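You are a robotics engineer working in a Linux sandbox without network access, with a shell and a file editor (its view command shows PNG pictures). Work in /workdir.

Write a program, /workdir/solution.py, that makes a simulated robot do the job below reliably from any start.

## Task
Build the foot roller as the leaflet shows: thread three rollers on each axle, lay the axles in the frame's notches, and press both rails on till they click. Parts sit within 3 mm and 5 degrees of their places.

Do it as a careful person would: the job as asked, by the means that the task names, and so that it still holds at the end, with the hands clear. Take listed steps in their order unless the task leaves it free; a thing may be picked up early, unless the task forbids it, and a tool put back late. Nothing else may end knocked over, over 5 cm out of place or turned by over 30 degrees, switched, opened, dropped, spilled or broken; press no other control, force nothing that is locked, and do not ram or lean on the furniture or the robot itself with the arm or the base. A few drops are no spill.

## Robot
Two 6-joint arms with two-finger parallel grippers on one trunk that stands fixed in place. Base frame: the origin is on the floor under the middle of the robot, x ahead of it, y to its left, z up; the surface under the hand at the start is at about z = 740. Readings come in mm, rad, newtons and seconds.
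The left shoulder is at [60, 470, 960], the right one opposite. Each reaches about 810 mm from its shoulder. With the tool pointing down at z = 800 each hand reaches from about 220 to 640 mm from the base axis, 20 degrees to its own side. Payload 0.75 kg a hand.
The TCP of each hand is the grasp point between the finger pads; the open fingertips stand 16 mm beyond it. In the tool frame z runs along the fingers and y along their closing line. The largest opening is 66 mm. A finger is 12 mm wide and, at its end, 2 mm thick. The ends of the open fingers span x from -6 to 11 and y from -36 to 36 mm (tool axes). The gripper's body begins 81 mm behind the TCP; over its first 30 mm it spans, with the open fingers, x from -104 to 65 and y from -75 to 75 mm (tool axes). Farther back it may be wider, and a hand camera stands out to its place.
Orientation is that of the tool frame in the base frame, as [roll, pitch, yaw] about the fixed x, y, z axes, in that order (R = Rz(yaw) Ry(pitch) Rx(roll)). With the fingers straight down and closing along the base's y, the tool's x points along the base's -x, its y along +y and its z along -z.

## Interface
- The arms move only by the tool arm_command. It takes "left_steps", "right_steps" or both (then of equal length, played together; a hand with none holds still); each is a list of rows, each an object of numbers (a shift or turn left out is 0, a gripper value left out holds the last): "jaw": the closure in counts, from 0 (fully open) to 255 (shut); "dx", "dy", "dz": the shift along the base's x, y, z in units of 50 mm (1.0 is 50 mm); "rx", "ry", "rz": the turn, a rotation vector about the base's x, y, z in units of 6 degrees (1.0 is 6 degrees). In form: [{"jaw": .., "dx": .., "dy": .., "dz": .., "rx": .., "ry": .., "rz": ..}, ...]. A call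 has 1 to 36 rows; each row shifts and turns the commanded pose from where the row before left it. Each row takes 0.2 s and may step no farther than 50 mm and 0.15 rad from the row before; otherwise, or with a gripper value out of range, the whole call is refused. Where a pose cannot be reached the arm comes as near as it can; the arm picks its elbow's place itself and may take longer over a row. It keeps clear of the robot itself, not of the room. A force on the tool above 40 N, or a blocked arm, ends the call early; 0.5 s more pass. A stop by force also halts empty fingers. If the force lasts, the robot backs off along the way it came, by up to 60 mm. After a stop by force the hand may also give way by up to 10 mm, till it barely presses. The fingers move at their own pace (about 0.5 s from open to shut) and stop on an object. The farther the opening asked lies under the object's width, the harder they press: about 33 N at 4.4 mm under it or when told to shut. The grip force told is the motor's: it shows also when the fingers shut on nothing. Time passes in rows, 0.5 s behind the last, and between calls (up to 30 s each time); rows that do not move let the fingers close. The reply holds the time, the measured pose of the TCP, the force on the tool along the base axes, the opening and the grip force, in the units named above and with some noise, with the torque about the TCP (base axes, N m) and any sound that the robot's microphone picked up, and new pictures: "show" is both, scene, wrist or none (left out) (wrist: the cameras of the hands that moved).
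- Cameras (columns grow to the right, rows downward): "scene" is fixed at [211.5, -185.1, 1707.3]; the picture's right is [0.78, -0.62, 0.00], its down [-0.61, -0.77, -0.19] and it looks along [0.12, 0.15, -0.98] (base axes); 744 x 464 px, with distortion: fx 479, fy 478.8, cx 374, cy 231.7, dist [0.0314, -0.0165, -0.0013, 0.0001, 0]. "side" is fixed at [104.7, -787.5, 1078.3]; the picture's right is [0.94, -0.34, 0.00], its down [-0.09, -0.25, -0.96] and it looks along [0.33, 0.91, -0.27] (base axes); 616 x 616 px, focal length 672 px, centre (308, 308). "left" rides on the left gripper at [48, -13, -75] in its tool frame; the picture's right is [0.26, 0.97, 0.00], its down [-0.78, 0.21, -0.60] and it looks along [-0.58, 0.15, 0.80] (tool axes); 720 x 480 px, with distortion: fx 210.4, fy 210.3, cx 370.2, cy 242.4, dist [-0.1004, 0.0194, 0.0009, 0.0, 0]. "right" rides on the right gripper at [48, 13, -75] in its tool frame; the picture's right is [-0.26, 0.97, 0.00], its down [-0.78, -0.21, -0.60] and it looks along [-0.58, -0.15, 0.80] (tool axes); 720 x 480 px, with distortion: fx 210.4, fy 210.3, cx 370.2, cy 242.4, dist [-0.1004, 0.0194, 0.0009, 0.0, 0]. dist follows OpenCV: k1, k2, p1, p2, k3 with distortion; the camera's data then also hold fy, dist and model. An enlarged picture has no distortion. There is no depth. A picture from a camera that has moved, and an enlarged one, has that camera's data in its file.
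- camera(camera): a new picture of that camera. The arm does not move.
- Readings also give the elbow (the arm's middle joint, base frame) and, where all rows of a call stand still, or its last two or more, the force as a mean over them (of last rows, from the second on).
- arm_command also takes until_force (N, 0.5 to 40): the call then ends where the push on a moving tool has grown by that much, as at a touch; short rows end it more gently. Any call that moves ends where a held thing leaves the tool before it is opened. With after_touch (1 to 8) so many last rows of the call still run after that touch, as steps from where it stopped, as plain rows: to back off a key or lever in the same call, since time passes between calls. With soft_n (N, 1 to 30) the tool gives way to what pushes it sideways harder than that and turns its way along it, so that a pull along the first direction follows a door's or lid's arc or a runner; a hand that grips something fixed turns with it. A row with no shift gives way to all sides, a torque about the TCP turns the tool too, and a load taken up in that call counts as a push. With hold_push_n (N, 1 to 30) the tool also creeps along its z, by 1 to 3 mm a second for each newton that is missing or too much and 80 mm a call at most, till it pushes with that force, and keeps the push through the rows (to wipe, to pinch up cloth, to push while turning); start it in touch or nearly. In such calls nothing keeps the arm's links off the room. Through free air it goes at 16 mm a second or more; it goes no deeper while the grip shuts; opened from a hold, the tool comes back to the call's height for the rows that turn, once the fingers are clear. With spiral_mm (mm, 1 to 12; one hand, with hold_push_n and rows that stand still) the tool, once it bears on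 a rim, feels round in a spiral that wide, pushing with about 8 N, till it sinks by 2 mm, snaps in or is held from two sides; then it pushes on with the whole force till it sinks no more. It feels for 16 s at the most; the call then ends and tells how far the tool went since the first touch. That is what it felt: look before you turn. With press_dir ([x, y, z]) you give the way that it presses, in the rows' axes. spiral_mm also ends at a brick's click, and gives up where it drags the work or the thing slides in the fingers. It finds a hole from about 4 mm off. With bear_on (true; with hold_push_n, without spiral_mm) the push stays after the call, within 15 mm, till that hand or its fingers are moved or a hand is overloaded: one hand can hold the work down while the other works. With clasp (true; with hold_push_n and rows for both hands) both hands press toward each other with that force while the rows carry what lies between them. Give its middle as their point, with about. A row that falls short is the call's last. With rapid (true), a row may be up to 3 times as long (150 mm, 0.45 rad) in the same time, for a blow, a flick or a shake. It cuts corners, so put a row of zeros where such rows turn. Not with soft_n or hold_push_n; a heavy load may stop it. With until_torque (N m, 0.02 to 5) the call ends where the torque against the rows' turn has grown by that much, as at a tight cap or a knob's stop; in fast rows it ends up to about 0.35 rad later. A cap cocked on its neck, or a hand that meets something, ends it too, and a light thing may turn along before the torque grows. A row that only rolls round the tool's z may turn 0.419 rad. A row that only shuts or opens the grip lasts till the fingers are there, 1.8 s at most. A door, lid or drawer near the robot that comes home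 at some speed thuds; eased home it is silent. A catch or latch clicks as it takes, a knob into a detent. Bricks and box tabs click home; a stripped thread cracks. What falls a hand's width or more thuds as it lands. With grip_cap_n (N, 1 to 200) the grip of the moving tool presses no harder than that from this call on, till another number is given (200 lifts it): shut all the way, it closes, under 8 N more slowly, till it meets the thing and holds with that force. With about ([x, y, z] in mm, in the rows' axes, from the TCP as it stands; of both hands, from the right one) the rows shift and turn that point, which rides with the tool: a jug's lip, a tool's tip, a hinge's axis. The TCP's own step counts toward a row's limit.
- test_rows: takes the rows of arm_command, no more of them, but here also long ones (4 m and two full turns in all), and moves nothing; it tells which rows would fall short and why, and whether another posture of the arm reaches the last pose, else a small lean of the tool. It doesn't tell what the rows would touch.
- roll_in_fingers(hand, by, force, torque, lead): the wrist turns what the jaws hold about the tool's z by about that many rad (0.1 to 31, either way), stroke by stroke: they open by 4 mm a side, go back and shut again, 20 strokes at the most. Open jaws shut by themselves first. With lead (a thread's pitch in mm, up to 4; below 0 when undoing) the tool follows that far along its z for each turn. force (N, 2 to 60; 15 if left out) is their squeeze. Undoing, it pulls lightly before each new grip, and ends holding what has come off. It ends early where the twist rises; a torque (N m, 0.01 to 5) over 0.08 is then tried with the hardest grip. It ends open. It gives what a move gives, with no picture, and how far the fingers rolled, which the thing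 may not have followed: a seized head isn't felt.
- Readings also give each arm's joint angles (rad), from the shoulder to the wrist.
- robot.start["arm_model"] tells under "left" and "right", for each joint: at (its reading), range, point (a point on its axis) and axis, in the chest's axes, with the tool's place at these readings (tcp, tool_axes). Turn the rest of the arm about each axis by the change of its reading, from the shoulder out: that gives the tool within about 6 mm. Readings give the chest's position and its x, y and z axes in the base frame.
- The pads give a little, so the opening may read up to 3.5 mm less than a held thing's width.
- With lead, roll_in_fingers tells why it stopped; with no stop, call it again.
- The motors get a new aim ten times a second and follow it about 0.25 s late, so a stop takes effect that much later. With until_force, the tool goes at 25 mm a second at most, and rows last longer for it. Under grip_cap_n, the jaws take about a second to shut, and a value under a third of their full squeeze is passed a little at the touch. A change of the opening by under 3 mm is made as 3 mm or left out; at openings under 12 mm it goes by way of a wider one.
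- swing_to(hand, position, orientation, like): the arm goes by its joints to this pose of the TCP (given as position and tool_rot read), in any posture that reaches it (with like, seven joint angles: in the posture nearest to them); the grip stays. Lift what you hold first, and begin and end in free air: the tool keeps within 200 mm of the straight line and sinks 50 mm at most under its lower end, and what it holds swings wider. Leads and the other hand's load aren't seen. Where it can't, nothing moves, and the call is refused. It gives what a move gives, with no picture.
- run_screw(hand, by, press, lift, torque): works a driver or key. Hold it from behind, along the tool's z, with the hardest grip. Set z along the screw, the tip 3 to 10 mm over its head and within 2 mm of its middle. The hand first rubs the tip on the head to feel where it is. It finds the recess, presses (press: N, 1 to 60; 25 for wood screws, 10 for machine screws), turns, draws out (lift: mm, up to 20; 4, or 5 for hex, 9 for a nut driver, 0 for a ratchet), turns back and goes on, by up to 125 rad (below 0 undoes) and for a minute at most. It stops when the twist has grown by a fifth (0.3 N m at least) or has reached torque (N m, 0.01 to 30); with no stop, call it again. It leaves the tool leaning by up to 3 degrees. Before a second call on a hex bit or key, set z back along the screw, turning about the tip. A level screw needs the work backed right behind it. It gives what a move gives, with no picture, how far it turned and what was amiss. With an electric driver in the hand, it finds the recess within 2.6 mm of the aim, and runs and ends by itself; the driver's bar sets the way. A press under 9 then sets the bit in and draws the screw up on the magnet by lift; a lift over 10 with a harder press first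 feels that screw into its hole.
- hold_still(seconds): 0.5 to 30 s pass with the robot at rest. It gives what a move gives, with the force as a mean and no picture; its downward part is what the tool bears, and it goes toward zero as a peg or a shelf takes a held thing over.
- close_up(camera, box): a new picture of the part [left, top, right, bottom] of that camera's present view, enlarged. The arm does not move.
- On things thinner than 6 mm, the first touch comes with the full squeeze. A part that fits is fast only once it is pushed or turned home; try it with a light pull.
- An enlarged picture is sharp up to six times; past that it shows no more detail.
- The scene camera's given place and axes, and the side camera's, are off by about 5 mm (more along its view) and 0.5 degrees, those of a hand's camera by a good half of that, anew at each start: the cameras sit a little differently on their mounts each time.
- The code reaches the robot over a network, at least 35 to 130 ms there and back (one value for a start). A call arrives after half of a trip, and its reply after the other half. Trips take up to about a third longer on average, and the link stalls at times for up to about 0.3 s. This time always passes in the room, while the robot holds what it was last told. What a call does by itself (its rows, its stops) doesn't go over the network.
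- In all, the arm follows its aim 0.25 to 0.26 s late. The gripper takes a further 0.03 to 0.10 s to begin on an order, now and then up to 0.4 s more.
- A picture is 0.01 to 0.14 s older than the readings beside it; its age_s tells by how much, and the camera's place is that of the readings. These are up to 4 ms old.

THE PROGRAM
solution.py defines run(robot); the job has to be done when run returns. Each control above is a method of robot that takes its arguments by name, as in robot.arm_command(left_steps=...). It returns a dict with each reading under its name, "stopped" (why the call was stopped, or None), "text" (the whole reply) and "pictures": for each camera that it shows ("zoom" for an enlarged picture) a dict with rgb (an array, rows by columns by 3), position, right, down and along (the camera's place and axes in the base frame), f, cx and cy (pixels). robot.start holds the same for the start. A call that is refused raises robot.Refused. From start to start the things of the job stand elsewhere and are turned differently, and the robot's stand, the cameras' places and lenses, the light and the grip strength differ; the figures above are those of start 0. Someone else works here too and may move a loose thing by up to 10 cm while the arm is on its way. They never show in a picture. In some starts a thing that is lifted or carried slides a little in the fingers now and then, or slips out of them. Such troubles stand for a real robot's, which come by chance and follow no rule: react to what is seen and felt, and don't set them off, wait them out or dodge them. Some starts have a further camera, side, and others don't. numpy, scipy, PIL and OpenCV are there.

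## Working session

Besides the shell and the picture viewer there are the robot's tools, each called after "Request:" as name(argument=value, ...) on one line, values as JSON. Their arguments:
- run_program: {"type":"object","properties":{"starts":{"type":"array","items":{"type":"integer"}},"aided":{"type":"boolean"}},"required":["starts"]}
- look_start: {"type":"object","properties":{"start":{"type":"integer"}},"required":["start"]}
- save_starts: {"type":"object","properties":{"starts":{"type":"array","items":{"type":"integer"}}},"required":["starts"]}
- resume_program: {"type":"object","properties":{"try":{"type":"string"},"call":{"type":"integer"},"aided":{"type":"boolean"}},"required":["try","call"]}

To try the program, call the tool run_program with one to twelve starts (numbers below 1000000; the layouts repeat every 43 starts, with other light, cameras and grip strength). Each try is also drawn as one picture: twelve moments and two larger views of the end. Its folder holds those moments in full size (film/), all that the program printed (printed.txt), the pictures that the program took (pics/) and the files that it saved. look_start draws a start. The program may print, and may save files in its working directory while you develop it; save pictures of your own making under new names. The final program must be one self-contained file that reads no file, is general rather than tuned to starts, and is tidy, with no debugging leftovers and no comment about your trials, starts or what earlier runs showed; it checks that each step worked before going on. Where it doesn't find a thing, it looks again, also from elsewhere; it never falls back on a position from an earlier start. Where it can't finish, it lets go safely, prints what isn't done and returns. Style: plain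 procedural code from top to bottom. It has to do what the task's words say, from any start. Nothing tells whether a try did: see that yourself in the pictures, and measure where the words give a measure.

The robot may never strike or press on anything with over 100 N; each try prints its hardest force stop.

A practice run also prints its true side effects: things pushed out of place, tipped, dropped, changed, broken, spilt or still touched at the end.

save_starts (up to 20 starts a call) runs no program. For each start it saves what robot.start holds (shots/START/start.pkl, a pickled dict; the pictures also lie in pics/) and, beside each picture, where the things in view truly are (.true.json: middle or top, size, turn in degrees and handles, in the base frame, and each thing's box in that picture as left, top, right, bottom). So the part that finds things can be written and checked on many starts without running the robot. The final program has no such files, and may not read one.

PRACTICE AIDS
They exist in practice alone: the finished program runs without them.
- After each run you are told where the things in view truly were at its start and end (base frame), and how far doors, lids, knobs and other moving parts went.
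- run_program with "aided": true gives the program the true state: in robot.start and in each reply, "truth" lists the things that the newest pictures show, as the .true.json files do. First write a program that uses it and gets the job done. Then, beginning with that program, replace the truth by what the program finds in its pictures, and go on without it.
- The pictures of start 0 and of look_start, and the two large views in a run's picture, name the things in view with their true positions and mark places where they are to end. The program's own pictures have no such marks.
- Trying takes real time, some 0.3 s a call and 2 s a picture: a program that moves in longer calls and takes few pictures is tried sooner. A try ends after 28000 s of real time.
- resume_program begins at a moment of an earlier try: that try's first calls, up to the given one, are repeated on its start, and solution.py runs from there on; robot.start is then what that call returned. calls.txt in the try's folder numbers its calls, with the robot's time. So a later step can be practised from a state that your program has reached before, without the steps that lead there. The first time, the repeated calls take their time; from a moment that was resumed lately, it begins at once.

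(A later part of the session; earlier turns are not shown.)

```bash
cd /workdir && wc -l src/*.py && cat src/i_job.py
```

```text
  148 src/a_base.py
  188 src/b_arm.py
  155 src/c_see.py
  157 src/d_move.py
   55 src/e_look.py
  127 src/f_plan.py
  210 src/g_find.py
  159 src/h_act.py
  406 src/i_job.py
 1605 total


# ---------------------------------------------------------------- threading

ON_AXLE = (1, 0.2, 0.2, 0.01, 0.2, 0.2)
HALF_AXLE = 80
FROM_ABOVE = (0, 12, -12, 24, -24, 36, -36)
FROM_SIDES = (25, -25, 38, -38, 50, -50, 62, -62)
ROLLER_GRIPS = grips([(0, 0)], 8)
AXLE_GRIPS = grips([(0, 0), (28, 0), (-28, 0)], 7) + grips([(0, 2), (28, 2), (-28, 2)], 3, pitches=(0,))
PUSHING = [(cost, ry(pitch) @ DOWN @ pose((2.9, 0, -9.8))) for pitch, cost in ((-20, 0), (-32, 0.3), (-44, 1))]


def in_groove(x, y):
    return place(W['rack']) @ pose((x, y, ROLLER_HEIGHT))


def along_rack(body):
    return between(W['rack'], body)[0, 3]


def lies_in(body, y):
    return body['on'] is W['rack'] and abs(body['T'][1, 3] - y) < 10


def rollers_in(y):
    """The loose rollers in a groove, from its closed end to its open one."""
    return sorted((roller for roller in W['rollers'] if lies_in(roller, y)), key=along_rack, reverse=True)


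def push_along(y, start, end, pushed):
    """Pushes along a groove with the shut fingertips. Gives the hand and how far they got."""
    options = ways(None, PUSHING, in_groove(start, y), 0, apart=pushed, onward=(in_groove(end, y) - in_groove(start, y))[:3, 3])
    if not options:
        raise Trouble('the groove is out of reach')
    hand, tip = options[0]['hand'], options[0]['grip']
    park(other(hand))
    travel(hand, raised(in_groove(start - 11, y) @ tip, 35), gap=0)
    look(hand['camera'])
    for body in pushed:
        confirm(body)
    move(hand, in_groove(start - 11, y) @ tip, 60)
    settle(hand, in_groove(start - 11, y) @ tip, 1.2)
    for x in (end - 6, end - 2, end):
        move(hand, in_groove(x, y) @ tip, 50)
        log('  push', x, twist(inv(in_groove(x, y)) @ place(hand) @ inv(tip)))  # DEV
    reached = (between(W['rack'], hand) @ inv(tip))[0, 3]
    move(hand, in_groove(reached - 10, y) @ tip, 60)
    move(hand, raised(place(hand), 45), 100, gap=54)
    return hand, reached


def close_up_row(y, until):
    """Pushes the rollers of a groove together towards its closed end, till the nearest one's face is at until."""
    row = rollers_in(y)
    if row and along_rack(row[-1]) - ROLLER_LENGTH / 2 < until - 4:
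        hand, reached = push_along(y, along_rack(row[-1]) - ROLLER_LENGTH / 2, until + 1, row)
        face = until if reached > until - 7 else reached
        for number, roller in enumerate(row):
            nearest, farthest = face + (len(row) - number - 0.5) * ROLLER_LENGTH, GROOVE_END - (number + 0.5) * ROLLER_LENGTH
            put(roller, pose((min(max(along_rack(roller), nearest), farthest), y, ROLLER_HEIGHT)), IN_GROOVE, W['rack'])
        look(hand['camera'])
        dev_truth(*row)  # DEV
        for roller in row:
            confirm(roller)
        if face < until:
            raise Trouble('the rollers did not close up')


def kept(y, row):
    """Those rollers of a groove that make the far part of a row."""
    found = []
    for roller in rollers_in(y):
        if len(found) < len(row) and roller['name'] == row[len(found)]:
            found.append(roller)
    return found


def rows_to_build():
    """Which row is to be made in which groove, so that the fewest rollers have to be moved."""
    rows = list(ROWS)
    for axle in W['axles']:
        if axle['row']:
            rows.remove(axle['row'])
    free = [y for y in GROOVES if not any(lies_in(axle, y) for axle in W['axles'])]
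    options = [dict(zip(grooves, rows)) for grooves in itertools.permutations(free, len(rows))]
    return max(options, key=lambda option: sum(len(kept(y, row)) for y, row in option.items()))


def move_roller(y, spares):
    """Puts one of the spare rollers into a groove, in front of those that are there."""
    close_up_row(y, GROOVE_START + ROLLER_LENGTH + 11)
    x = min([GROOVE_END - 32] + [along_rack(roller) - ROLLER_LENGTH - 10 for roller in rollers_in(y)])
    plans = []
    for roller in spares:
        puts = ways(roller, ROLLER_GRIPS, in_groove(x, y), 54, flips=EITHER_WAY)
        plans.append(dict(route(takes(roller, ROLLER_GRIPS, 54, FROM_ABOVE), puts, ROLLER_WIDTH, FROM_SIDES), roller=roller))
    plan = cheapest(plans)[0]
    roller = plan['roller']
    hand = fetch(roller, plan)

    def goal():
        return in_groove(x, y) @ plan['put']['side']

    bring_over(hand, goal, watched=False)
    hover(hand, goal, 12)
    move(hand, in_hand(hand, raised(goal(), 0.5)), 60)
    put(roller, pose((along_rack(roller), y, ROLLER_HEIGHT)), IN_GROOVE, W['rack'])
    let_go(hand, 54)
    look(hand['camera'])
    dev_truth(roller)  # DEV
    confirm(roller)


def skewer(y):
    """Runs a bare axle into the row of rollers in a groove, as far as the fingers can follow."""
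    row = rollers_in(y)
    face = GROOVE_END - len(row) * ROLLER_LENGTH
    close_up_row(y, face)
    start = face - HALF_AXLE - 8
    axle = min((axle for axle in W['axles'] if not axle['row']),
               key=lambda axle: (axle['on'] not in W['hands'], np.linalg.norm(between(W['rack'], axle)[:3, 3])))
    puts = []
    for way in ways(axle, AXLE_GRIPS, in_groove(start, y), 24, flips=EITHER_WAY, apart=row, onward=105 * place(W['rack'])[:3, 0]):
        T = way['side'] @ way['grip']
        if T[0, 3] < -15 and T[0, 2] > -0.25:
            puts.append(way)
    plan = route(takes(axle, AXLE_GRIPS, 26, (0, 15, -15)) or takes(axle, AXLE_GRIPS, 15, FROM_ABOVE), puts, axle['width'], FROM_SIDES)
    hand = fetch(axle, plan)

    def goal(x=start):
        return in_groove(x, y) @ plan['put']['side']

    bring_over(hand, goal)
    for roller in row:
        confirm(roller)
    hover(hand, goal, 0)
    try:
        for x in np.linspace(start, face - 15 + along_rack(axle) - along_rack(hand), 8)[1:]:
            move(hand, in_hand(hand, goal(x)), 50)
            log('  x %.0f' % x, twist(inv(goal(x)) @ place(axle)), hand['force'])  # DEV
            if along_rack(axle) < x - 7:
                raise Trouble('the axle missed a bore')
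    except Trouble:
        if hand['held']:
            move(hand, in_hand(hand, goal(start - 8)), 50)
        for roller in row:
            lose(roller)
        raise
    put(axle, pose((along_rack(axle), y, ROLLER_HEIGHT)), (3, 0.3, 0.3, 0.01, 0.2, 0.2), W['rack'])
    let_go(hand, 24)
    look(hand['camera'])
    dev_truth(axle, *row)  # DEV


def push_through(axle):
    """Pushes an axle on through its rollers till both ends stand out alike."""
    y = axle['T'][1, 3]
    row = rollers_in(y)
    middle = np.mean([along_rack(roller) for roller in row])
    hand, tail = push_along(y, along_rack(axle) - HALF_AXLE, middle - HALF_AXLE, row + [axle])
    put(axle, pose((tail + HALF_AXLE, y, ROLLER_HEIGHT)), IN_GROOVE, W['rack'])
    look(hand['camera'])
    dev_truth(axle, *row)  # DEV
    if along_rack(axle) < middle - 3.5:
        raise Trouble('the axle did not go right through')
    for roller in row:
        put(roller, pose((along_rack(roller) - along_rack(axle), 0, 0)), ON_AXLE, axle)
    axle.update(row=tuple(roller['name'] for roller in row), width=ROLLER_WIDTH, load=0.16)


def thread_axles():
    """Lines the rollers up in the rack's grooves in the rows of the leaflet, and runs an axle through each row."""
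    while not all(axle['row'] for axle in W['axles']):
        dev_ckpt('thread')  # DEV
        begun = [axle for axle in W['axles'] if axle['on'] is W['rack'] and not axle['row']]
        if begun:
            push_through(begun[0])
            continue
        rows = rows_to_build()
        wanted = {y: row[len(kept(y, row))] for y, row in rows.items() if len(kept(y, row)) < len(row)}
        if not wanted:
            skewer(min(rows))
            continue
        staying = [roller for y, row in rows.items() for roller in kept(y, row)]
        spares = [roller for roller in W['rollers'] if roller not in staying and roller['on'] not in W['axles']]
        spares = [roller for roller in spares if roller['on'] in W['hands'] and roller['name'] in wanted.values()] or spares
        y = min((y for y in wanted if any(roller['name'] == wanted[y] for roller in spares)), key=lambda y: len(rollers_in(y)))
        move_roller(y, [roller for roller in spares if roller['name'] == wanted[y]])


# ---------------------------------------------------------------- filling the frame

NOTCHES, NOTCH_HEIGHT = (-55, 0, 55), 39
WALL_MIDDLE, WALL_HEIGHT, RAIL_HEIGHT = 79, 44, 14
NUDGED = (1, 1, 0, 0, 0, 0.5)
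SET_GRIPS = ROLLER_GRIPS + grips([(-34, 1.5), (34, 1.5), (-46, 2), (46, 2)], 8)
RAIL_GRIPS = grips([(0, 0), (27.5, 0), (-27.5, 0), (55, 0.7), (-55, 0.7), (85, 1.5), (-85, 1.5)], 8, RAIL_HEIGHT)
PRESSING = [(abs(np.cos(np.radians(turn))) / 2 + pitch / 30, rz(turn) @ ry(pitch) @ DOWN @ pose((-4, 0, -15.8)))
            for turn in range(0, 360, 30) for pitch in (0, 12, 24, 36)]
PRESSING += [(cost, T @ rz(180)) for cost, T in PRESSING]


def in_notch(x):
    return place(W['frame']) @ pose((x, 0, NOTCH_HEIGHT)) @ rz(90)


def on_wall(side):
    return place(W['frame']) @ pose((0, side * WALL_MIDDLE, WALL_HEIGHT))


def sits(thing, T):
    """Whether both ends of a long thing are where they belong at this pose."""
    ends = np.abs(apply(inv(level(T)) @ place(thing), [(-75, 0, 0), (75, 0, 0)]))
    log('  sits', apply(inv(level(T)) @ place(thing), [(-75, 0, 0), (75, 0, 0)]))  # DEV
    return (np.abs(ends - (75, 0, 0)) < (3, 3, 5)).all()


def remoteness(T):
    return min(np.linalg.norm((T[:3, 3] - hand['shoulder'])[:2]) for hand in W['hands'])


def draw_frame_near(spots):
    """Slides the frame towards the robot, as far as there is room, if these spots on it are nearly out of reach."""
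    frame, farthest = W['frame'], max(map(remoteness, spots))
    rim, shapes = apply(place(frame), surface_points(FRAME)), obstacles(frame)
    rails = [(place(rail), RAIL) for rail in W['rails'] if rail['on'] is None]
    options = [dict(cost=max(farthest - 12, 603), shift=None)]
    for turn in range(120, 241, 15):
        for distance in range(5, 100, 5):
            shift = apply(rz(turn), (distance, 0, 0))
            if clearance(rim + shift, shapes) < min(clearance(rim, shapes) - 0.5, 8) or clearance(rim + shift, rails, 24) < 24:
                break
            options.append(dict(cost=max(590, *(remoteness(pose(shift) @ T) for T in spots)) + distance / 8, shift=shift))
    shift = cheapest(options)[0]['shift']
    if farthest < 615 or shift is None or any(hand['held'] for hand in W['hands']):
        return
    holds = [(cost, pose((0, side * WALL_MIDDLE, WALL_HEIGHT - (0 if rail_on(side) else RAIL_HEIGHT + 4))) @ T)
             for side in BOTH for cost, T in RAIL_GRIPS]
    for way in ways(None, holds, level(place(frame)), 28, onward=shift)[:1]:
        hand = way['hand']
        log('DRAG', shift, farthest, way['cost'])  # DEV
        take_hold(frame, way)
        try:
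            move(hand, pose(shift) @ place(hand), 40)
        finally:
            put(frame, pose((*place(frame)[:2, 3], TABLE)) @ rz(heading(place(frame))), (3, 3, 0.3, 0.1, 0.1, 2))
            let_go(hand, 28)
        look_round(hand, frame)
        dev_truth(frame)  # DEV
        confirm(frame)


def seat(thing, plan, spot, gap):
    """Brings a thing to spot(), its place on the frame. Where an end stays up, it is lifted and aimed anew."""
    hand, frame = fetch(thing, plan), W['frame']

    def goal():
        middle = np.mean([between(thing, rider)[0, 3] for rider in riders(thing)])
        return spot() @ plan['put']['side'] @ pose((-middle, 0, 0))

    loosen(frame, NUDGED)
    bring_over(hand, goal)
    confirm(frame)
    hover(hand, goal, 30)
    confirm(frame)
    for tries_left in (3, 2, 1, 0):
        hover(hand, goal, 13)
        for height in (7, 3, 0):
            move(hand, in_hand(hand, raised(goal(), height)), 40)
            log('  down', height, twist(inv(goal()) @ place(thing)), hand['force'])  # DEV
        loosen(frame, NUDGED)
        loosen(hand, 2 * DRIFT)
        look_at_held(hand)
        if sits(thing, spot()):
            break
        if not tries_left:
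            raise Trouble(f"the {thing['name']} does not go into its place")
    put(thing, between(frame, thing), (1, 1, 2, 0.5, 1, 0.5), frame)
    let_go(hand, gap)
    check_seat(hand, thing, spot)


def check_seat(hand, thing, spot):
    loosen(W['frame'], NUDGED)
    look_round(hand, thing)
    dev_truth(*riders(thing), W['frame'])  # DEV
    if astray(thing) or not sits(thing, spot()):
        lose(thing)
        raise Trouble(f"the {thing['name']} does not sit in its place")


def lay_axles():
    """Lays the axles in the notches, beginning with the one that is farthest from the hand at the rack."""
    shoulder = min((hand['shoulder'] for hand in W['hands']), key=lambda point: np.linalg.norm(point - place(W['rack'])[:3, 3]))
    for x, row in sorted(zip(NOTCHES, ROWS), key=lambda notch: -np.linalg.norm(in_notch(notch[0])[:3, 3] - shoulder)):
        laid = [axle for axle in W['axles'] if axle['on'] is W['frame']]
        if any(abs(axle['T'][0, 3] - x) < 20 for axle in laid):
            continue
        dev_ckpt('lay')  # DEV
        if not laid:
            draw_frame_near([in_notch(x) for x in NOTCHES])
        axle = min((axle for axle in W['axles'] if axle['row'] == row and axle not in laid),
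                   key=lambda axle: (axle['on'] not in W['hands'], axle['on'] is W['rack']))
        puts = ways(axle, SET_GRIPS, in_notch(x), 48, FROM_ABOVE, EITHER_WAY)
        seat(axle, route(takes(axle, SET_GRIPS, 52, FROM_ABOVE), puts, ROLLER_WIDTH, FROM_SIDES), lambda: in_notch(x), 48)


def rail_on(side):
    return next((rail for rail in W['rails'] if rail['on'] is W['frame'] and rail['T'][1, 3] * side > 0), None)


def press(rail, side):
    """Presses on a rail with the shut fingertips, harder and harder, till it clicks."""
    point = pose(((0, 0, 40, -40)[rail['presses']], 0, RAIL_HEIGHT + 2))
    options = ways(rail, PRESSING, on_wall(side) @ raised(point, 5), 0)
    if not options:
        raise Trouble('the rail is out of reach')
    hand, tip = options[0]['hand'], point @ options[0]['grip']
    park(other(hand))
    travel(hand, raised(on_wall(side) @ tip, 30), gap=0)
    loosen(W['frame'], NUDGED)
    look_round(hand, rail)
    confirm(W['frame'])
    touch = on_wall(side) @ tip
    move(hand, raised(touch, 5), 60)
    settle(hand, raised(touch, 5))
    lead = hand['lead']
    rail['presses'] += 1
    try:
        for force in range(0, 60, 4):
            if W['clicks'] == rail['clicks']:
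                hand['load'] = -force / 9.8  # the rail bears the hand up, and the joints are sent on by what they give to that
                drive(hand, [joints_for(hand, raised(touch, -3))])
                hand['lead'] = lead
                log('  press', force, (inv(on_wall(side)) @ place(hand) @ inv(tip))[:3, 3], hand['force'])  # DEV
        hand['load'] = 0.0
    except Trouble:
        hand['load'] = 0.0
        start_afresh(hand)
    rail['home'] = W['clicks'] > rail['clicks']
    move(hand, raised(touch, 35), 60)
    loosen(rail, (0.5, 0.5, 2, 0.5, 0.5, 0.3))
    loosen(W['frame'], 3 * np.array(NUDGED))
    if not rail['home']:
        check_seat(hand, rail, lambda: on_wall(side))
        if rail['presses'] == 4:
            lose(rail)
        raise Trouble('the rail has not clicked')
    look_round(hand, rail)
    dev_truth(rail, W['frame'])  # DEV


def fit_rails():
    """Sets a rail on the pins of each wall, the nearer wall first, and presses it home."""
    for side in sorted(BOTH, key=lambda side: on_wall(side)[0, 3]):
        dev_ckpt('rail')  # DEV
        if not rail_on(side):
            draw_frame_near([on_wall(side)])
            rail = min((rail for rail in W['rails'] if rail['on'] is not W['frame']),
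                       key=lambda rail: (rail['on'] not in W['hands'], np.linalg.norm(between(W['frame'], rail)[:3, 3])))
            firsts = takes(rail, RAIL_GRIPS, 34, (0,)) or takes(rail, RAIL_GRIPS, 26, (0, 10, -10, 20, -20))
            puts = ways(rail, RAIL_GRIPS, on_wall(side), 25, flips=EITHER_WAY)
            rail.update(home=False, presses=0, clicks=W['clicks'])
            seat(rail, route(firsts, puts, rail['width'], (0,)), lambda: on_wall(side), 25)
        if not rail_on(side)['home']:
            press(rail_on(side), side)


# ---------------------------------------------------------------- the job

def report():
    axles, rails = W.get('axles', []), W.get('rails', [])
    print('Not done:', len(ROWS) - sum(bool(axle['row']) for axle in axles), 'axles to thread,',
          len(ROWS) - sum(axle['on'] is W['frame'] for axle in axles), 'axles to lay,',
          len(BOTH) - sum(rail['on'] is W['frame'] and rail['home'] for rail in rails), 'rails to press on.')


def run(robot):
    set_up(robot)
    work()  # DEV


def work():  # DEV
    for _ in range(20):
        try:
            stand_back()
            survey()
            calibrate()
            thread_axles()
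            lay_axles()
            fit_rails()
            stand_back()
            print('The foot roller is built.')
            return
        except Exception as trouble:
            print('Trouble:', trouble)
            dev_trouble(trouble)  # DEV
    report()
    for hand in W['hands']:
        try:
            if hand['held']:
                set_down(hand)
            park(hand)
        except Exception as trouble:
            print('Trouble:', trouble)
```

```bash
cd /workdir && cat src/a_base.py src/f_plan.py
```

```text
"""Builds the foot roller with two arms.

Lengths are in mm and turns in degrees, except joint angles (rad). A pose is a 4 x 4 matrix.
One Kalman filter holds the errors of the arms and cameras and the poses of all parts. Each
picture updates it by laying the outlines of the modelled parts on the picture's edges.
"""
import itertools

import cv2
import numpy as np
from scipy.spatial import ConvexHull

HANDS = ('left', 'right')
TABLE = 740.0
ROWS = (('ribbed', 'knobbly', 'ribbed'), ('knobbly', 'smooth', 'knobbly'), ('ribbed', 'knobbly', 'ribbed'))  # as on the leaflet
W = {}


class Trouble(Exception):
    """A step did not come out as planned."""


# ---------------------------------------------------------------- poses

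def pose(p=(0, 0, 0), turn=(0, 0, 0)):
    T = np.eye(4)
    T[:3, :3] = cv2.Rodrigues(np.radians(np.array(turn, float)))[0]
    T[:3, 3] = p
    return T


def rx(angle):
    return pose(turn=(angle, 0, 0))


def ry(angle):
    return pose(turn=(0, angle, 0))


def rz(angle):
    return pose(turn=(0, 0, angle))


def twist(T):
    R = T[:3, :3]
    axis = np.array([R[2, 1] - R[1, 2], R[0, 2] - R[2, 0], R[1, 0] - R[0, 1]]) / 2
    sine = np.linalg.norm(axis) + 1e-12
    return np.r_[T[:3, 3], axis / sine * np.degrees(np.arctan2(sine, (np.trace(R) - 1) / 2))]


def inv(T):
    return np.linalg.inv(T)


def apply(T, points):
    return np.asarray(points) @ T[:3, :3].T + T[:3, 3]


def raised(T, height):
    return pose((0, 0, height)) @ T


def backed(T, distance):
    return T @ pose((0, 0, -distance))


def heading(T):
    return np.degrees(np.arctan2(T[1, 0], T[0, 0]))


def level(T):
    """A long thing's pose with its roll about its own axis taken out."""
    return pose(T[:3, 3]) @ rz(heading(T)) @ ry(-np.degrees(np.arcsin(T[2, 0])))


def wrapped(angle, period=360):
    return (angle + period / 2) % period - period / 2


DOWN = ry(180)


# ---------------------------------------------------------------- shapes

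def features(rgb):
    """Two colour ratios and the brightness, as logarithms: steps in them do not depend on the light."""
    g = np.log(np.asarray(rgb, np.float32) + 12)
    return np.stack([g[..., 0] - g[..., 1], g[..., 2] - g[..., 1], 0.25 * g.mean(-1)], -1)


COLOURS = {'mat': (150, 170, 155), 'wood': (154, 129, 94), 'brown': (108, 81, 59), 'teal': (52, 130, 137),
           'orange': (216, 120, 63), 'black': (56, 57, 58), 'steel': (138, 141, 142), 'unknown': (0, 0, 0)}
KINDS = list(COLOURS)
TINTS = features(list(COLOURS.values()))
UNKNOWN = KINDS.index('unknown')


def solid(corners, colour, rough=0.3):
    """A convex body; rough is how far its true outline may stray from the modelled one."""
    hull = ConvexHull(np.array(corners, float))
    corners, planes = hull.points, hull.equations
    edges = [(np.delete(face, k), i, j) for i, face in enumerate(hull.simplices)
             for k, j in enumerate(hull.neighbors[i]) if j > i and planes[i, :3] @ planes[j, :3] < 0.99999]
    middle = corners.mean(0)
    return dict(kind=KINDS.index(colour), rough=rough, planes=np.unique(planes.round(6), axis=0),
                ends=np.array([corners[ends] for ends, _, _ in edges]),
                faces=np.array([planes[[i, j]] for _, i, j in edges]),
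                middle=middle, radius=np.linalg.norm(corners - middle, axis=1).max())


def box(xs, ys, zs, colour, rough=0.3):
    return solid(list(itertools.product(xs, ys, zs)), colour, rough)


def turned(profile, colour, rough=0.3, sides=24):
    """A body of revolution about x, from the (x, radius) pairs of one half."""
    angles = np.arange(sides) * 2 * np.pi / sides
    return solid([(s * x, r * np.cos(a), r * np.sin(a)) for x, r in profile for s in (1, -1) for a in angles],
                 colour, rough)


BOTH = (1, -1)
ROLLER_LENGTH, ROLLER_WIDTH, ROLLER_HEIGHT, RIB_PITCH = 46.0, 40.0, 28.0, 8.8
ROLLERS = {'ribbed': [turned([(23, 19.6)], 'wood', 0.8)],
           'knobbly': [turned([(23, 15.1), (20, 19)], 'teal', 0.8)],
           'smooth': [turned([(23, 16.8), (21, 18.7), (11, 19.9), (2, 20.4)], 'orange', 0.4)]}
AXLE = [turned([(80, 2.3), (77.5, 4)], 'steel', sides=16)]
BARE_AXLE = dict(row=None, width=8, load=0.06)
RAIL = [box((-100, 100), (-8, 8), (0, 8.5), 'brown'),
        solid([(s * x, t * y, z) for x, y, z in ((99.5, 7.5, 8.5), (99.5, 7.5, 12), (98, 6, 14))
               for s in BOTH for t in BOTH], 'black')]
FRAME = ([solid([(x, s * y, z) for x in (-100, 100) for y, z in ((71, 3), (87, 3), (87, 44), (75, 44), (71, 40))],
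                'brown') for s in BOTH]
         + [box((s * 74, s * 98), (-71, 71), (3, 12), 'brown', 0.6) for s in BOTH])
RACK = ([box((-120, 124), (-100, 100), (0, 8), 'wood', 0.6), box((114, 124), (-100, 100), (8, 21), 'wood', 0.6)]
        + [solid([(x, y + s * a, z) for x in (-120, 114) for a, z in ((6, 8), (18.5, 8), (18.5, 17.5))], 'wood', 0.8)
           for y in (-70, 0, 70) for s in BOTH])
STAND = ([box((-50, 50), (-56, 56), (0, 6), 'wood', 0.8)]
         + [box((s * 36, s * 50), (-56, 56), (6, 20), 'wood', 0.8) for s in BOTH])
TRUNK = [box((-200, 176), (-700, 700), (0, 838), 'unknown')]
FINGER_TIP = [(-0.8, 0, 15.8), (9.1, 0, 15.8), (-0.8, 1.8, 15.8), (9.1, 1.8, 15.8),
              (-18.3, 4.7, -34), (19.4, 4.7, -34), (-18.3, 22.3, -34), (19.4, 22.3, -34)]
FINGER_ROOT = [(x, y, z) for x, z in ((-17, -27), (17, -27), (29, -45), (29, -56), (-31, -52), (-20, -80), (20, -80))
               for y in (4.5, 28 if z < -30 else 21)]
FINGERS = {s: [solid(np.array(FINGER_TIP) * (1, s, 1), 'black', 0.2), solid(np.array(FINGER_ROOT) * (1, s, 1), 'unknown')]
           for s in BOTH}
PALM = [box((-20, 20), (-76, 76), (-75, -102), 'unknown'), box((-34, 65), (-34, 34), (-81, -112), 'unknown'),
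        box((-110, -20), (-35, 35), (-88, -140), 'unknown'), box((-35, 35), (-35, 35), (-102, -230), 'unknown')]


# ---------------------------------------------------------------- planning

def surface_points(shape, spacing=6):
    """Points along the edges of a shape."""
    return np.vstack([np.linspace(a, b, int(np.linalg.norm(b - a) / spacing) + 2) for part in shape for a, b in part['ends']])


EITHER_WAY = (0, 180)
PALM_POINTS = surface_points(PALM, 12)
FINGER_POINTS = {side: surface_points(FINGERS[side], 5) for side in BOTH}


def gripper_points(gap):
    return np.vstack([PALM_POINTS] + [FINGER_POINTS[side] + (0, side * gap / 2, 0) for side in BOTH])


def gripper_shapes(T, gap):
    return [(T, PALM)] + [(T @ pose((0, side * gap / 2, 0)), FINGERS[side]) for side in BOTH]


def clearance(points, shapes, enough=10):
    """About how far the points keep from the shapes, up to enough."""
    least = enough
    for T, shape in shapes:
        local = apply(inv(T), points)
        for part in shape:
            near = local[np.linalg.norm(local - part['middle'], axis=1) < part['radius'] + enough]
            if len(near):
                least = min(least, (near @ part['planes'][:, :3].T + part['planes'][:, 3]).max(1).min())
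    return least


def things(*apart):
    """The things on the table, apart from some."""
    return [body for body in W['bodies']
            if not body['lost'] and not any(rides_on(body, other) for other in (*apart, *W['hands']))]


def obstacles(*apart):
    return [(place(body), body['shape']) for body in things(*apart)] + [(np.eye(4), TRUNK)]


def room_for(points, shapes):
    return min(points[:, 2].min() - TABLE, clearance(points[points[:, 2] < TABLE + 105], shapes))


def strain(hand, T):
    """How awkward a tool pose is for the arm, which is least steady when stretched; infinite beyond its reach."""
    q = joints_for(hand, T)
    spare = np.array([hand['limits'][1, 1] - 0.025 - q[1], q[2] - hand['crank'] - 0.18, hand['limits'][2, 1] - 0.3 - q[2],
                      q[4] - 0.25, 2.0 - q[4], 2.8 - abs(q[5]), 2.0 - abs(q[3])])
    if spare.min() < 0:
        return np.inf
    return (0.03 / (spare + 0.04)).sum() + 12 * max(0.7 - spare[1], 0) ** 2 + 0.15 * abs(q[5]) + 4 * (1 + T[2, 2])


def grips(offsets, depth, height=0.0, pitches=(0, 12, -12, 24, -24, 36, -36)):
    """Tool poses on a thing that lies along its x axis, the fingertips going depth past the given height.
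    Offsets along the thing come with a cost each."""
    return [(cost, pose((offset, 0, height)) @ ry(pitch) @ rz(flip) @ DOWN @ pose((-4, 0, depth - 15.8)))
            for offset, cost in offsets for pitch in pitches for flip in (0, 180)]


def cheapest(options):
    return sorted(options, key=lambda option: option['cost'])


def ways(thing, holds, spot, gap, leans=(0,), flips=(0,), apart=(), onward=(0, 0, 0)):
    """The workable ways for either hand to hold a thing that is at a spot, cheapest first. The thing may be flipped end
    for end, and be held from the side at one of the leans. The hand must be able to go onward by the given shift."""
    found, points, shapes = [], gripper_points(gap), obstacles(thing, *apart)
    free = [hand for hand in W['hands'] if hand['held'] in (None, thing)]
    for hand, (extra, grip), flip in itertools.product(free, holds, flips):
        options = []
        for lean in leans:
            side = rz(flip) @ rx(lean)
            T = spot @ side @ grip
            cost = strain(hand, T)
            if cost < np.inf:
                cost += extra + abs(lean) / 100 + 0.1 * strain(hand, raised(T, 80)) + 0.2 * strain(hand, pose(onward) @ T)
                room = room_for(apply(T, points), shapes)
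                if cost < np.inf and room > 0.5:
                    options.append(dict(cost=cost + 3 / room, hand=hand, grip=grip, side=side, tool=T, gap=gap))
        found += cheapest(options)[:1]
    return cheapest(found)


def takes(thing, holds, gap, leans):
    """The ways to take a thing from where it lies, or else the way in which it is held already."""
    if thing['on'] in W['hands']:
        return [dict(cost=0, hand=thing['on'], grip=thing['on']['grip'])]
    return ways(thing, holds, level(place(thing)), gap, leans)


def meeting(firsts, seconds, width, leans):
    """The best way to pass a thing from the hand that takes it to the other one, which puts it down."""
    middle = sum(hand['shoulder'] for hand in W['hands']) / 2 * (1, 1, 0) + (0, 0, TRAVEL_HEIGHT + 5)
    spots = [pose(middle + (ahead, 0, 0)) @ rz(turn) for ahead in (270, 340) for turn in range(0, 360, 20)]
    given, taken = [np.array([[[way['cost'] + strain(way['hand'], T @ rx(sign * lean) @ way['grip']) for T in spots]
                               for lean in leans] for way in options]) for options, sign in ((firsts, 1), (seconds, -1))]
    costs, best, gap = given[:, None] + taken, dict(cost=np.inf), width + 22
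    least = costs.min(3)
    for i, j, k in zip(*np.unravel_index(least.argsort(None), least.shape)):
        if least[i, j, k] + 0.5 >= best['cost']:
            break
        room = clearance(apply(rx(-leans[k]) @ seconds[j]['grip'], gripper_points(gap)),
                         gripper_shapes(rx(leans[k]) @ firsts[i]['grip'], gap), 30)
        if room > 10 and least[i, j, k] + 15 / room < best['cost']:
            T = spots[costs[i, j, k].argmin()]
            best = dict(cost=least[i, j, k] + 15 / room, take=firsts[i], put=seconds[j],
                        given=T @ rx(leans[k]), taken=T @ rx(-leans[k]))
    return best


def route(firsts, seconds, width, leans):
    """The cheapest route from one of the first ways to one of the second: by one hand, or from hand to hand."""
    routes = [dict(cost=take['cost'] + put['cost'], take=take, put=put) for take in firsts for put in seconds
              if take['hand'] is put['hand'] and np.array_equal(take['grip'], put['grip'])]
    for giver in W['hands']:
        own = [way for way in firsts if way['hand'] is giver][:180 // len(leans)]
        others = [way for way in seconds if way['hand'] is not giver][:180 // len(leans)]
        if own and others and all(known['cost'] > own[0]['cost'] + others[0]['cost'] + 4 for known in routes):
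            passed = meeting(own, others, width, leans)
            routes.append(dict(passed, cost=passed['cost'] + 1))
    return cheapest(routes + [dict(cost=np.inf)])[0]
```

```bash
cd /workdir && cat src/b_arm.py src/c_see.py
```

```text
# ---------------------------------------------------------------- arm model

JOINTS = [0, 1, 3, 4, 5, 6]
TOOL = ry(-90) @ DOWN
ARM_ERRORS = np.r_[0.02, 0.02, 0.02, 0.05, 0.05, 0.05, 0.004, 0.008, 0.02, 0.02, 4, 4, 4]


def read_arm_model(start, hand):
    model = start['arm_model'][hand]
    points = np.array(model['point'])[JOINTS]
    upper = points[2] - points[1]
    return dict(shoulder=points[1] + start['chest position'], sense=np.sign(model['axis'][0][2]),
                upper=np.linalg.norm(upper), fore=np.linalg.norm(points[4] - points[2]),
                wrist=np.linalg.norm(model['tcp'] - points[4]), limits=np.array(model['range'])[JOINTS],
                crank=np.arctan2(np.hypot(*upper[:2]), upper[2]) - model['at'][1])


def linkage(hand, q):
    """The tool's pose and the joints' axes and places, for an arm without errors."""
    s, elbow = hand['sense'], hand['upper'] * np.array([np.sin(hand['crank']), 0, np.cos(hand['crank'])])
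    links = ((hand['shoulder'], (0, 0, s), 0), ((0, 0, 0), (0, 1, 0), 0), (elbow, (0, 1, 0), -90),
             ((0, 0, 0), (s, 0, 0), 0), ((hand['fore'], 0, 0), (0, 1, 0), 0), ((0, 0, 0), (s, 0, 0), 0))
    T, axes, places = np.eye(4), [], []
    for (shift, axis, zero), angle in zip(links, np.degrees(q)):
        T = T @ pose(shift, np.multiply(axis, angle + zero))
        axes.append(T[:3, :3] @ axis)
        places.append(T[:3, 3])
    return T @ pose((hand['wrist'], 0, 0)) @ TOOL, np.array(axes), np.array(places)


def inverse_linkage(hand, T):
    """Joint angles for a tool pose, elbow up and wrist bent down; out of reach, the elbow is straight."""
    a, b, s = hand['upper'], hand['fore'], hand['sense']
    x, y, z = T[:3, 3] - hand['wrist'] * T[:3, 2] - hand['shoulder']
    swing, span = np.arctan2(y, x), np.clip(np.linalg.norm((x, y, z)), 50, a + b - 1e-6)
    upper = np.arctan2(np.hypot(x, y), z) - np.arccos((a * a + span * span - b * b) / (2 * a * span))
    fore = upper + np.arccos((span * span - a * a - b * b) / (2 * a * b))
    M = (rz(np.degrees(swing)) @ ry(np.degrees(fore) - 90))[:3, :3].T @ T[:3, :3] @ TOOL[:3, :3].T
    return np.array([s * swing, upper - hand['crank'], fore - upper + hand['crank'], s * np.arctan2(M[1, 0], -M[2, 0]),
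                     np.arccos(np.clip(M[0, 0], -1, 1)), s * np.arctan2(M[0, 1], M[0, 2])])


def weight_torques(hand, q):
    """What gravity puts on each joint (N m), from rough link masses."""
    T, axes, places = linkage(hand, q)
    masses = ((0.8, (places[1] + places[2]) / 2, 2), (1.0, (places[2] + places[4]) / 2, 3),
              (0.9, 0.55 * places[4] + 0.45 * T[:3, 3], 6), (hand['load'], T[:3, 3], 6))
    torques = np.zeros(6)
    for mass, centre, joints in masses:
        lever = centre - places
        torques[:joints] += 0.0098 * mass * (lever[:, 0] * axes[:, 1] - lever[:, 1] * axes[:, 0])[:joints]
    return torques


def joint_errors(hand, q):
    """How far the true joint angles lie from the read ones: a zero error each, and flex under the weight."""
    errors = W['x'][hand['errors']]
    return errors[:6] + np.r_[0, errors[6:10], 0] * weight_torques(hand, q)


def joints_for(hand, T):
    """The joint readings at which the tool truly has this pose."""
    drift = W['x'][hand['at']]
    q = inverse_linkage(hand, pose(-W['x'][hand['errors']][10:]) @ T @ inv(pose(drift[:3], drift[3:])))
    return q - joint_errors(hand, q - W['x'][hand['errors']][:6])


# ---------------------------------------------------------------- the filter

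def add_unknowns(spread):
    n = len(W['x'])
    W['x'] = np.pad(W['x'], (0, len(spread)))
    W['P'] = np.pad(W['P'], (0, len(spread)))
    W['P'][n:, n:] = np.diag(np.square(spread))
    return slice(n, n + len(spread))


def add_body(name, shape, T, spread, on=None, **more):
    """A body has a pose T on another body or in the room, and six unknowns that correct it."""
    body = dict(at=add_unknowns(spread), name=name, shape=shape, T=T, on=on, lost=False, tally=np.zeros(2), **more)
    W['bodies'].append(body)
    return body


def put(body, T, spread, on=None):
    """Forgets what was known of a body's pose and sets it anew."""
    at = body['at']
    body.update(T=T, on=on)
    W['x'][at] = 0
    W['P'][at, :] = W['P'][:, at] = 0
    W['P'][at, at] = np.diag(np.square(spread))


def loosen(body, spread):
    W['P'][body['at'], body['at']] += np.diag(np.square(spread))


def place(body):
    """A body's estimated pose in the room."""
    error = W['x'][body['at']]
    T = body['T'] @ pose(error[:3], error[3:])
    return T if body['on'] is None else place(body['on']) @ T


def rides_on(body, other):
    return body is other or (body['on'] is not None and rides_on(body['on'], other))


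def riders(body):
    """A body and all that rides on it."""
    return [other for other in W['bodies'] if rides_on(other, body)]


def lose(body):
    put(body, place(body), np.ones(6))
    for rider in riders(body):
        rider['lost'] = True


def between(a, b):
    """The pose of b in the axes of a."""
    return inv(place(a)) @ place(b)


def sensitivity(body):
    """How the unknowns move a body: its shift at the room's origin, and its turn in rad."""
    S = np.zeros((6, len(W['x']))) if body['on'] is None else sensitivity(body['on'])
    T = place(body)
    spin = np.radians(T[:3, :3])
    S[:, body['at']] = np.block([[T[:3, :3], np.cross(T[:3, 3], spin.T).T], [np.zeros((3, 3)), spin]])
    if 'errors' in body:
        joints = np.vstack([np.cross(body['places'], body['axes']).T, body['axes'].T])
        S[:, body['errors']] = np.hstack([joints, (joints * weight_torques(body, body['q']))[:, 1:5], np.eye(6)[:, :3]])
    return S


def set_arms():
    """Poses the arms and fingers by their last readings and the errors known so far."""
    for hand in W['hands']:
        shift = W['x'][hand['errors']][10:]
        T, hand['axes'], places = linkage(hand, hand['q'] + joint_errors(hand, hand['q']))
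        hand['T'], hand['places'] = pose(shift) @ T, places + shift
        for side, finger in zip(BOTH, hand['fingers']):
            finger['T'] = pose((0, side * hand['gap'] / 2, 0))


def camera_pose(picture):
    T = np.eye(4)
    u, _, v = np.linalg.svd(np.transpose([picture['right'], picture['down'], picture['along']]))
    T[:3, :3], T[:3, 3] = u @ v, picture['position']
    return T


def read_pose(reply, name):
    roll, pitch, yaw = np.degrees(reply[name + '_tool_rot'])
    return pose(reply[name + '_position']) @ rz(yaw) @ ry(pitch) @ rx(roll)


def read_joints(reply, hand):
    """The tool's pose is read more finely than the joints, so their angles are reckoned back from it."""
    coarse = np.array(reply[hand['name'] + '_joint angles'])[JOINTS]
    fine = inverse_linkage(hand, read_pose(reply, hand['name']))
    return fine if np.abs(fine - coarse).max() < 0.03 else coarse


DRIFT = np.array([0.7, 0.7, 0.7, 0.15, 0.15, 0.15])


def set_up(robot):
    start = robot.start
    W.clear()
    W.update(robot=robot, x=np.zeros(0), P=np.zeros((0, 0)), bodies=[], hands=[], photos={}, clicks=0, cleared=[])
    for name in HANDS:
        hand = add_body(name, PALM, np.eye(4), DRIFT, load=0.0, held=None, watching=False, calibrated=False,
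                        gap=start[name + '_finger_gap'], errors=add_unknowns(ARM_ERRORS), **read_arm_model(start, name))
        hand['q'] = read_joints(start, hand)
        start_afresh(hand)
        picture = start['pictures'][name]
        hand['camera'] = add_body(name, [], inv(read_pose(start, name)) @ camera_pose(picture),
                                  (3, 3, 3, 0.3, 0.3, 0.3), hand, lens=picture)
        hand['fingers'] = [add_body('finger', FINGERS[side], np.eye(4), (0.1, 0.2, 0.1, 0.1, 0.1, 0.1), hand)
                           for side in BOTH]
        W['hands'].append(hand)
    picture = start['pictures']['scene']
    W['scene'] = add_body('scene', [], camera_pose(picture), (5, 5, 10, 0.5, 0.5, 0.5), lens=picture)
    set_arms()


# ---------------------------------------------------------------- fitting outlines to pictures

def project(picture, points):
    """Pixels of points given in the camera's axes."""
    depth = np.maximum(points[..., 2], 1e-3)
    x, y = points[..., 0] / depth, points[..., 1] / depth
    if picture.get('dist') is not None:
        k1, k2, p1, p2, k3 = picture['dist']
        r = x * x + y * y
        s = 1 + k1 * r + k2 * r ** 2 + k3 * r ** 3
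        x, y = x * s + 2 * p1 * x * y + p2 * (r + 2 * x * x), y * s + p1 * (r + 2 * y * y) + 2 * p2 * x * y
    return np.stack([x * picture['f'] + picture['cx'], y * picture.get('fy', picture['f']) + picture['cy']], -1) - 0.5


def in_picture(picture, points):
    pixels, size = project(picture, points), np.array(picture['rgb'].shape[1::-1])
    return ((points[..., 2] > 10) & (np.hypot(points[..., 0], points[..., 1]) < 2.2 * points[..., 2])
            & (pixels > 4).all(-1) & (pixels < size - 5).all(-1))


def arm_links(hand):
    """Boxes round the upper arm and the forearm."""
    ends = hand['places'][[1, 2, 4]]
    return [solid([end + 42 * np.array(corner) for end in ends[i:i + 2] for corner in itertools.product(BOTH, repeat=3)],
                  'unknown') for i in (0, 1)]


def scenery(camera):
    """Everything that can stand in a camera's view, as (pose, shape)."""
    own = camera['on']
    return ([(place(body), body['shape']) for body in W['bodies'] if body is not own and not body['lost']]
            + [(np.eye(4), arm_links(hand)) for hand in W['hands'] if hand is not own])


def first_hits(eye, points, shapes):
    """For the ray to each point: at what part of the way it first meets a body, and that body's kind."""
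    rays = points - eye
    units = rays / np.linalg.norm(rays, axis=1)[:, None]
    nearest, kinds = np.full(len(points), np.inf), np.zeros(len(points), int)
    for T, shape in shapes:
        origin, local = T[:3, :3].T @ (eye - T[:3, 3]), units @ T[:3, :3]
        for part in shape:
            middle = part['middle'] - origin
            i = np.nonzero(middle @ middle - (local @ middle) ** 2 < part['radius'] ** 2)[0]
            if len(i):
                slope = rays[i] @ T[:3, :3] @ part['planes'][:, :3].T
                t = -(part['planes'] @ np.r_[origin, 1]) / np.where(np.abs(slope) < 1e-9, 1e-9, slope)
                enter, leave = np.where(slope < 0, t, 0).max(1), np.where(slope >= 0, t, np.inf).min(1)
                hit = (enter < leave) & (enter < nearest[i])
                nearest[i[hit]], kinds[i[hit]] = enter[hit], part['kind']
    return nearest, kinds


def silhouette(part, eye, spacing):
    """Points round a convex part as seen from the eye, spacing rad apart, with their outward normals."""
    facing = part['faces'] @ np.r_[eye, 1] > 0
    a, b = part['ends'][facing[:, 0] != facing[:, 1]].transpose(1, 0, 2)
    normals = np.cross(a - eye, b - eye)
    areas = np.linalg.norm(normals, axis=1)
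    normals *= (np.sign(normals @ (eye - part['middle'])) / (areas + 1e-9))[:, None]
    marks = np.r_[0, np.cumsum(np.arctan2(areas, ((a - eye) * (b - eye)).sum(1)))]
    stops = np.arange(spacing / 2, marks[-1], spacing)
    i = np.searchsorted(marks, stops) - 1
    return a[i] + (b[i] - a[i]) * ((stops - marks[i]) / np.diff(marks)[i])[:, None], normals[i]


def outlines(picture, camera, bodies):
    """The visible outline points of the bodies: pixel, normal, expected colour step and how the unknowns move it."""
    C = place(camera)
    eye, to_camera, found = C[:3, 3], inv(C), []
    for number, body in enumerate(bodies):
        T = place(body)
        for part in body['shape']:
            if part['kind'] != UNKNOWN:
                points, normals = silhouette(part, apply(inv(T), eye), 6 / picture['f'])
                labels = np.tile([number, part['kind'], part['rough']], (len(points), 1))
                found.append(np.hstack([apply(T, points), normals @ T[:3, :3].T, labels]))
    found = np.vstack(found)
    found = found[in_picture(picture, apply(to_camera, found[:, :3]))]
    if not len(found):
        return dict(owner=[])
    points, normals, kind = found[:, :3], found[:, 3:6], found[:, 7].astype(int)
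    distance = np.linalg.norm(points - eye, axis=1)
    aside = normals * (2.5 * distance / picture['f'])[:, None]
    hits, kinds = first_hits(eye, np.vstack([points - 0.2 * aside, points + aside]), scenery(camera))
    (inner, outer), (own, behind) = np.split(hits, 2), np.split(kinds, 2)
    shown = (inner > 1 - 6 / distance) & (outer > 1 - 3 / distance) & (own == kind) & (behind != kind) & (behind != UNKNOWN)
    points, normals, owner = points[shown], normals[shown], found[shown, 6].astype(int)
    local = apply(to_camera, points)
    pixels = project(picture, local)
    slopes = np.stack([100 * (project(picture, local + 0.01 * to_camera[:3, k]) - pixels) for k in range(3)], -1)
    across = np.einsum('nij,nj->ni', slopes, np.cross(normals, points - eye))[:, ::-1] * (1, -1)
    across *= np.sign(np.einsum('ni,nij,nj->n', across, slopes, normals))[:, None] / np.linalg.norm(across, axis=1)[:, None]
    pull = np.einsum('ni,nij->nj', across, slopes)
    moves = np.array([sensitivity(body) for body in bodies]) - sensitivity(camera)
    return dict(owner=owner, pixels=pixels, across=across, step=(TINTS[kind] - TINTS[behind])[shown],
                jacobian=np.einsum('ni,nij->nj', np.hstack([pull, np.cross(points, pull)]), moves[owner]),
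                blur=np.hypot(0.7, found[shown, 8] * np.linalg.norm(pull, axis=1)))


def edges_across(picture, outline, reach):
    """Along each outline point's normal: where colour steps of the expected kind lie, and how clear they are."""
    across, step = outline['across'], outline['step']
    offsets = np.arange(-reach - 3, reach + 4)
    grid = (outline['pixels'][:, None, None] + offsets[:, None, None] * across[:, None, None]
            + np.array([-2, 0, 2])[:, None] * (across[:, ::-1] * (1, -1))[:, None, None])
    grid = grid.astype(np.float32).reshape(len(across), -1, 2)
    line = cv2.remap(picture['features'], grid[..., 0], grid[..., 1], cv2.INTER_LINEAR, borderMode=cv2.BORDER_REPLICATE)
    line = line.reshape(len(across), len(offsets), 3, 3).mean(2)
    change = (line[:, :-4] + line[:, 1:-3] - line[:, 3:-1] - line[:, 4:]) / 2
    size = np.linalg.norm(step, axis=1)[:, None]
    along = (change * step[:, None]).sum(2) / size
    likeness = np.clip((along / (np.linalg.norm(change, axis=2) + 1e-6) - 0.5) / 0.35, 0, 1)
    strength = np.minimum(along / size * likeness / 0.6, 1)[:, 1:-1]
    before, here, after = along[:, :-2], along[:, 1:-1], along[:, 2:]
    exact = offsets[3:-3] + np.clip(0.5 * (before - after) / np.minimum(before - 2 * here + after, -1e-6), -0.5, 0.5)
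    bias = 0.3 * np.tanh(step[:, 2:] / 0.1)
    return exact - bias, np.where((here > before) & (here >= after) & (strength > 0.3), strength, 0)


def adopt(x):
    W['x'] = x
    set_arms()


def fit(picture, camera, bodies, start=None):
    """Draws the outlines onto the edges, from far to near. Gives the filter's new state and, for each
    body, how many of its outline points show and how many of them lie on an edge."""
    prior, root = W['x'].copy(), np.linalg.cholesky(W['P'])
    z = np.zeros(len(prior)) if start is None else start.copy()
    for wide, narrow in ((1, 0.4), (0.4, 0.12), (0.12, 0.02), (0.02, 0)):
        adopt(prior + root @ z)
        outline = outlines(picture, camera, bodies)
        adopt(prior)
        if len(outline['owner']) < 5:
            return dict(x=prior, P=W['P'], tally=np.zeros((len(bodies), 2)))
        J = outline['jacobian'] @ root
        doubt = np.minimum(np.linalg.norm(J, axis=1), 25)
        offsets, clear = edges_across(picture, outline, int(3 * np.hypot(outline['blur'], wide * doubt).max()) + 1)
        step = np.zeros(len(z))
        for share in np.linspace(wide, narrow, 8):
            width = np.hypot(outline['blur'], share * doubt)
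            miss = offsets - (J @ step)[:, None]
            odds = clear * np.exp(-0.5 * (miss / width[:, None]) ** 2)
            weight = 1 / (odds.sum(1) + 0.15) / (6 * width ** 2)
            normal = (J.T * weight * odds.sum(1)) @ J + np.eye(len(z))
            step += np.linalg.solve(normal, J.T @ (weight * (odds * miss).sum(1)) - z - step)
        z += step
    matched = (clear * np.exp(-0.5 * (miss / (1.5 * width[:, None])) ** 2)).max(1) > 0.3
    W['last'] = (outline, matched, offsets[np.arange(len(miss)), odds.argmax(1)] - J @ step, z)  # DEV
    P = root @ np.linalg.solve(normal, root.T)
    return dict(x=prior + root @ z, P=(P + P.T) / 2,
                tally=np.c_[np.bincount(outline['owner'], None, len(bodies)), np.bincount(outline['owner'], matched, len(bodies))])
```

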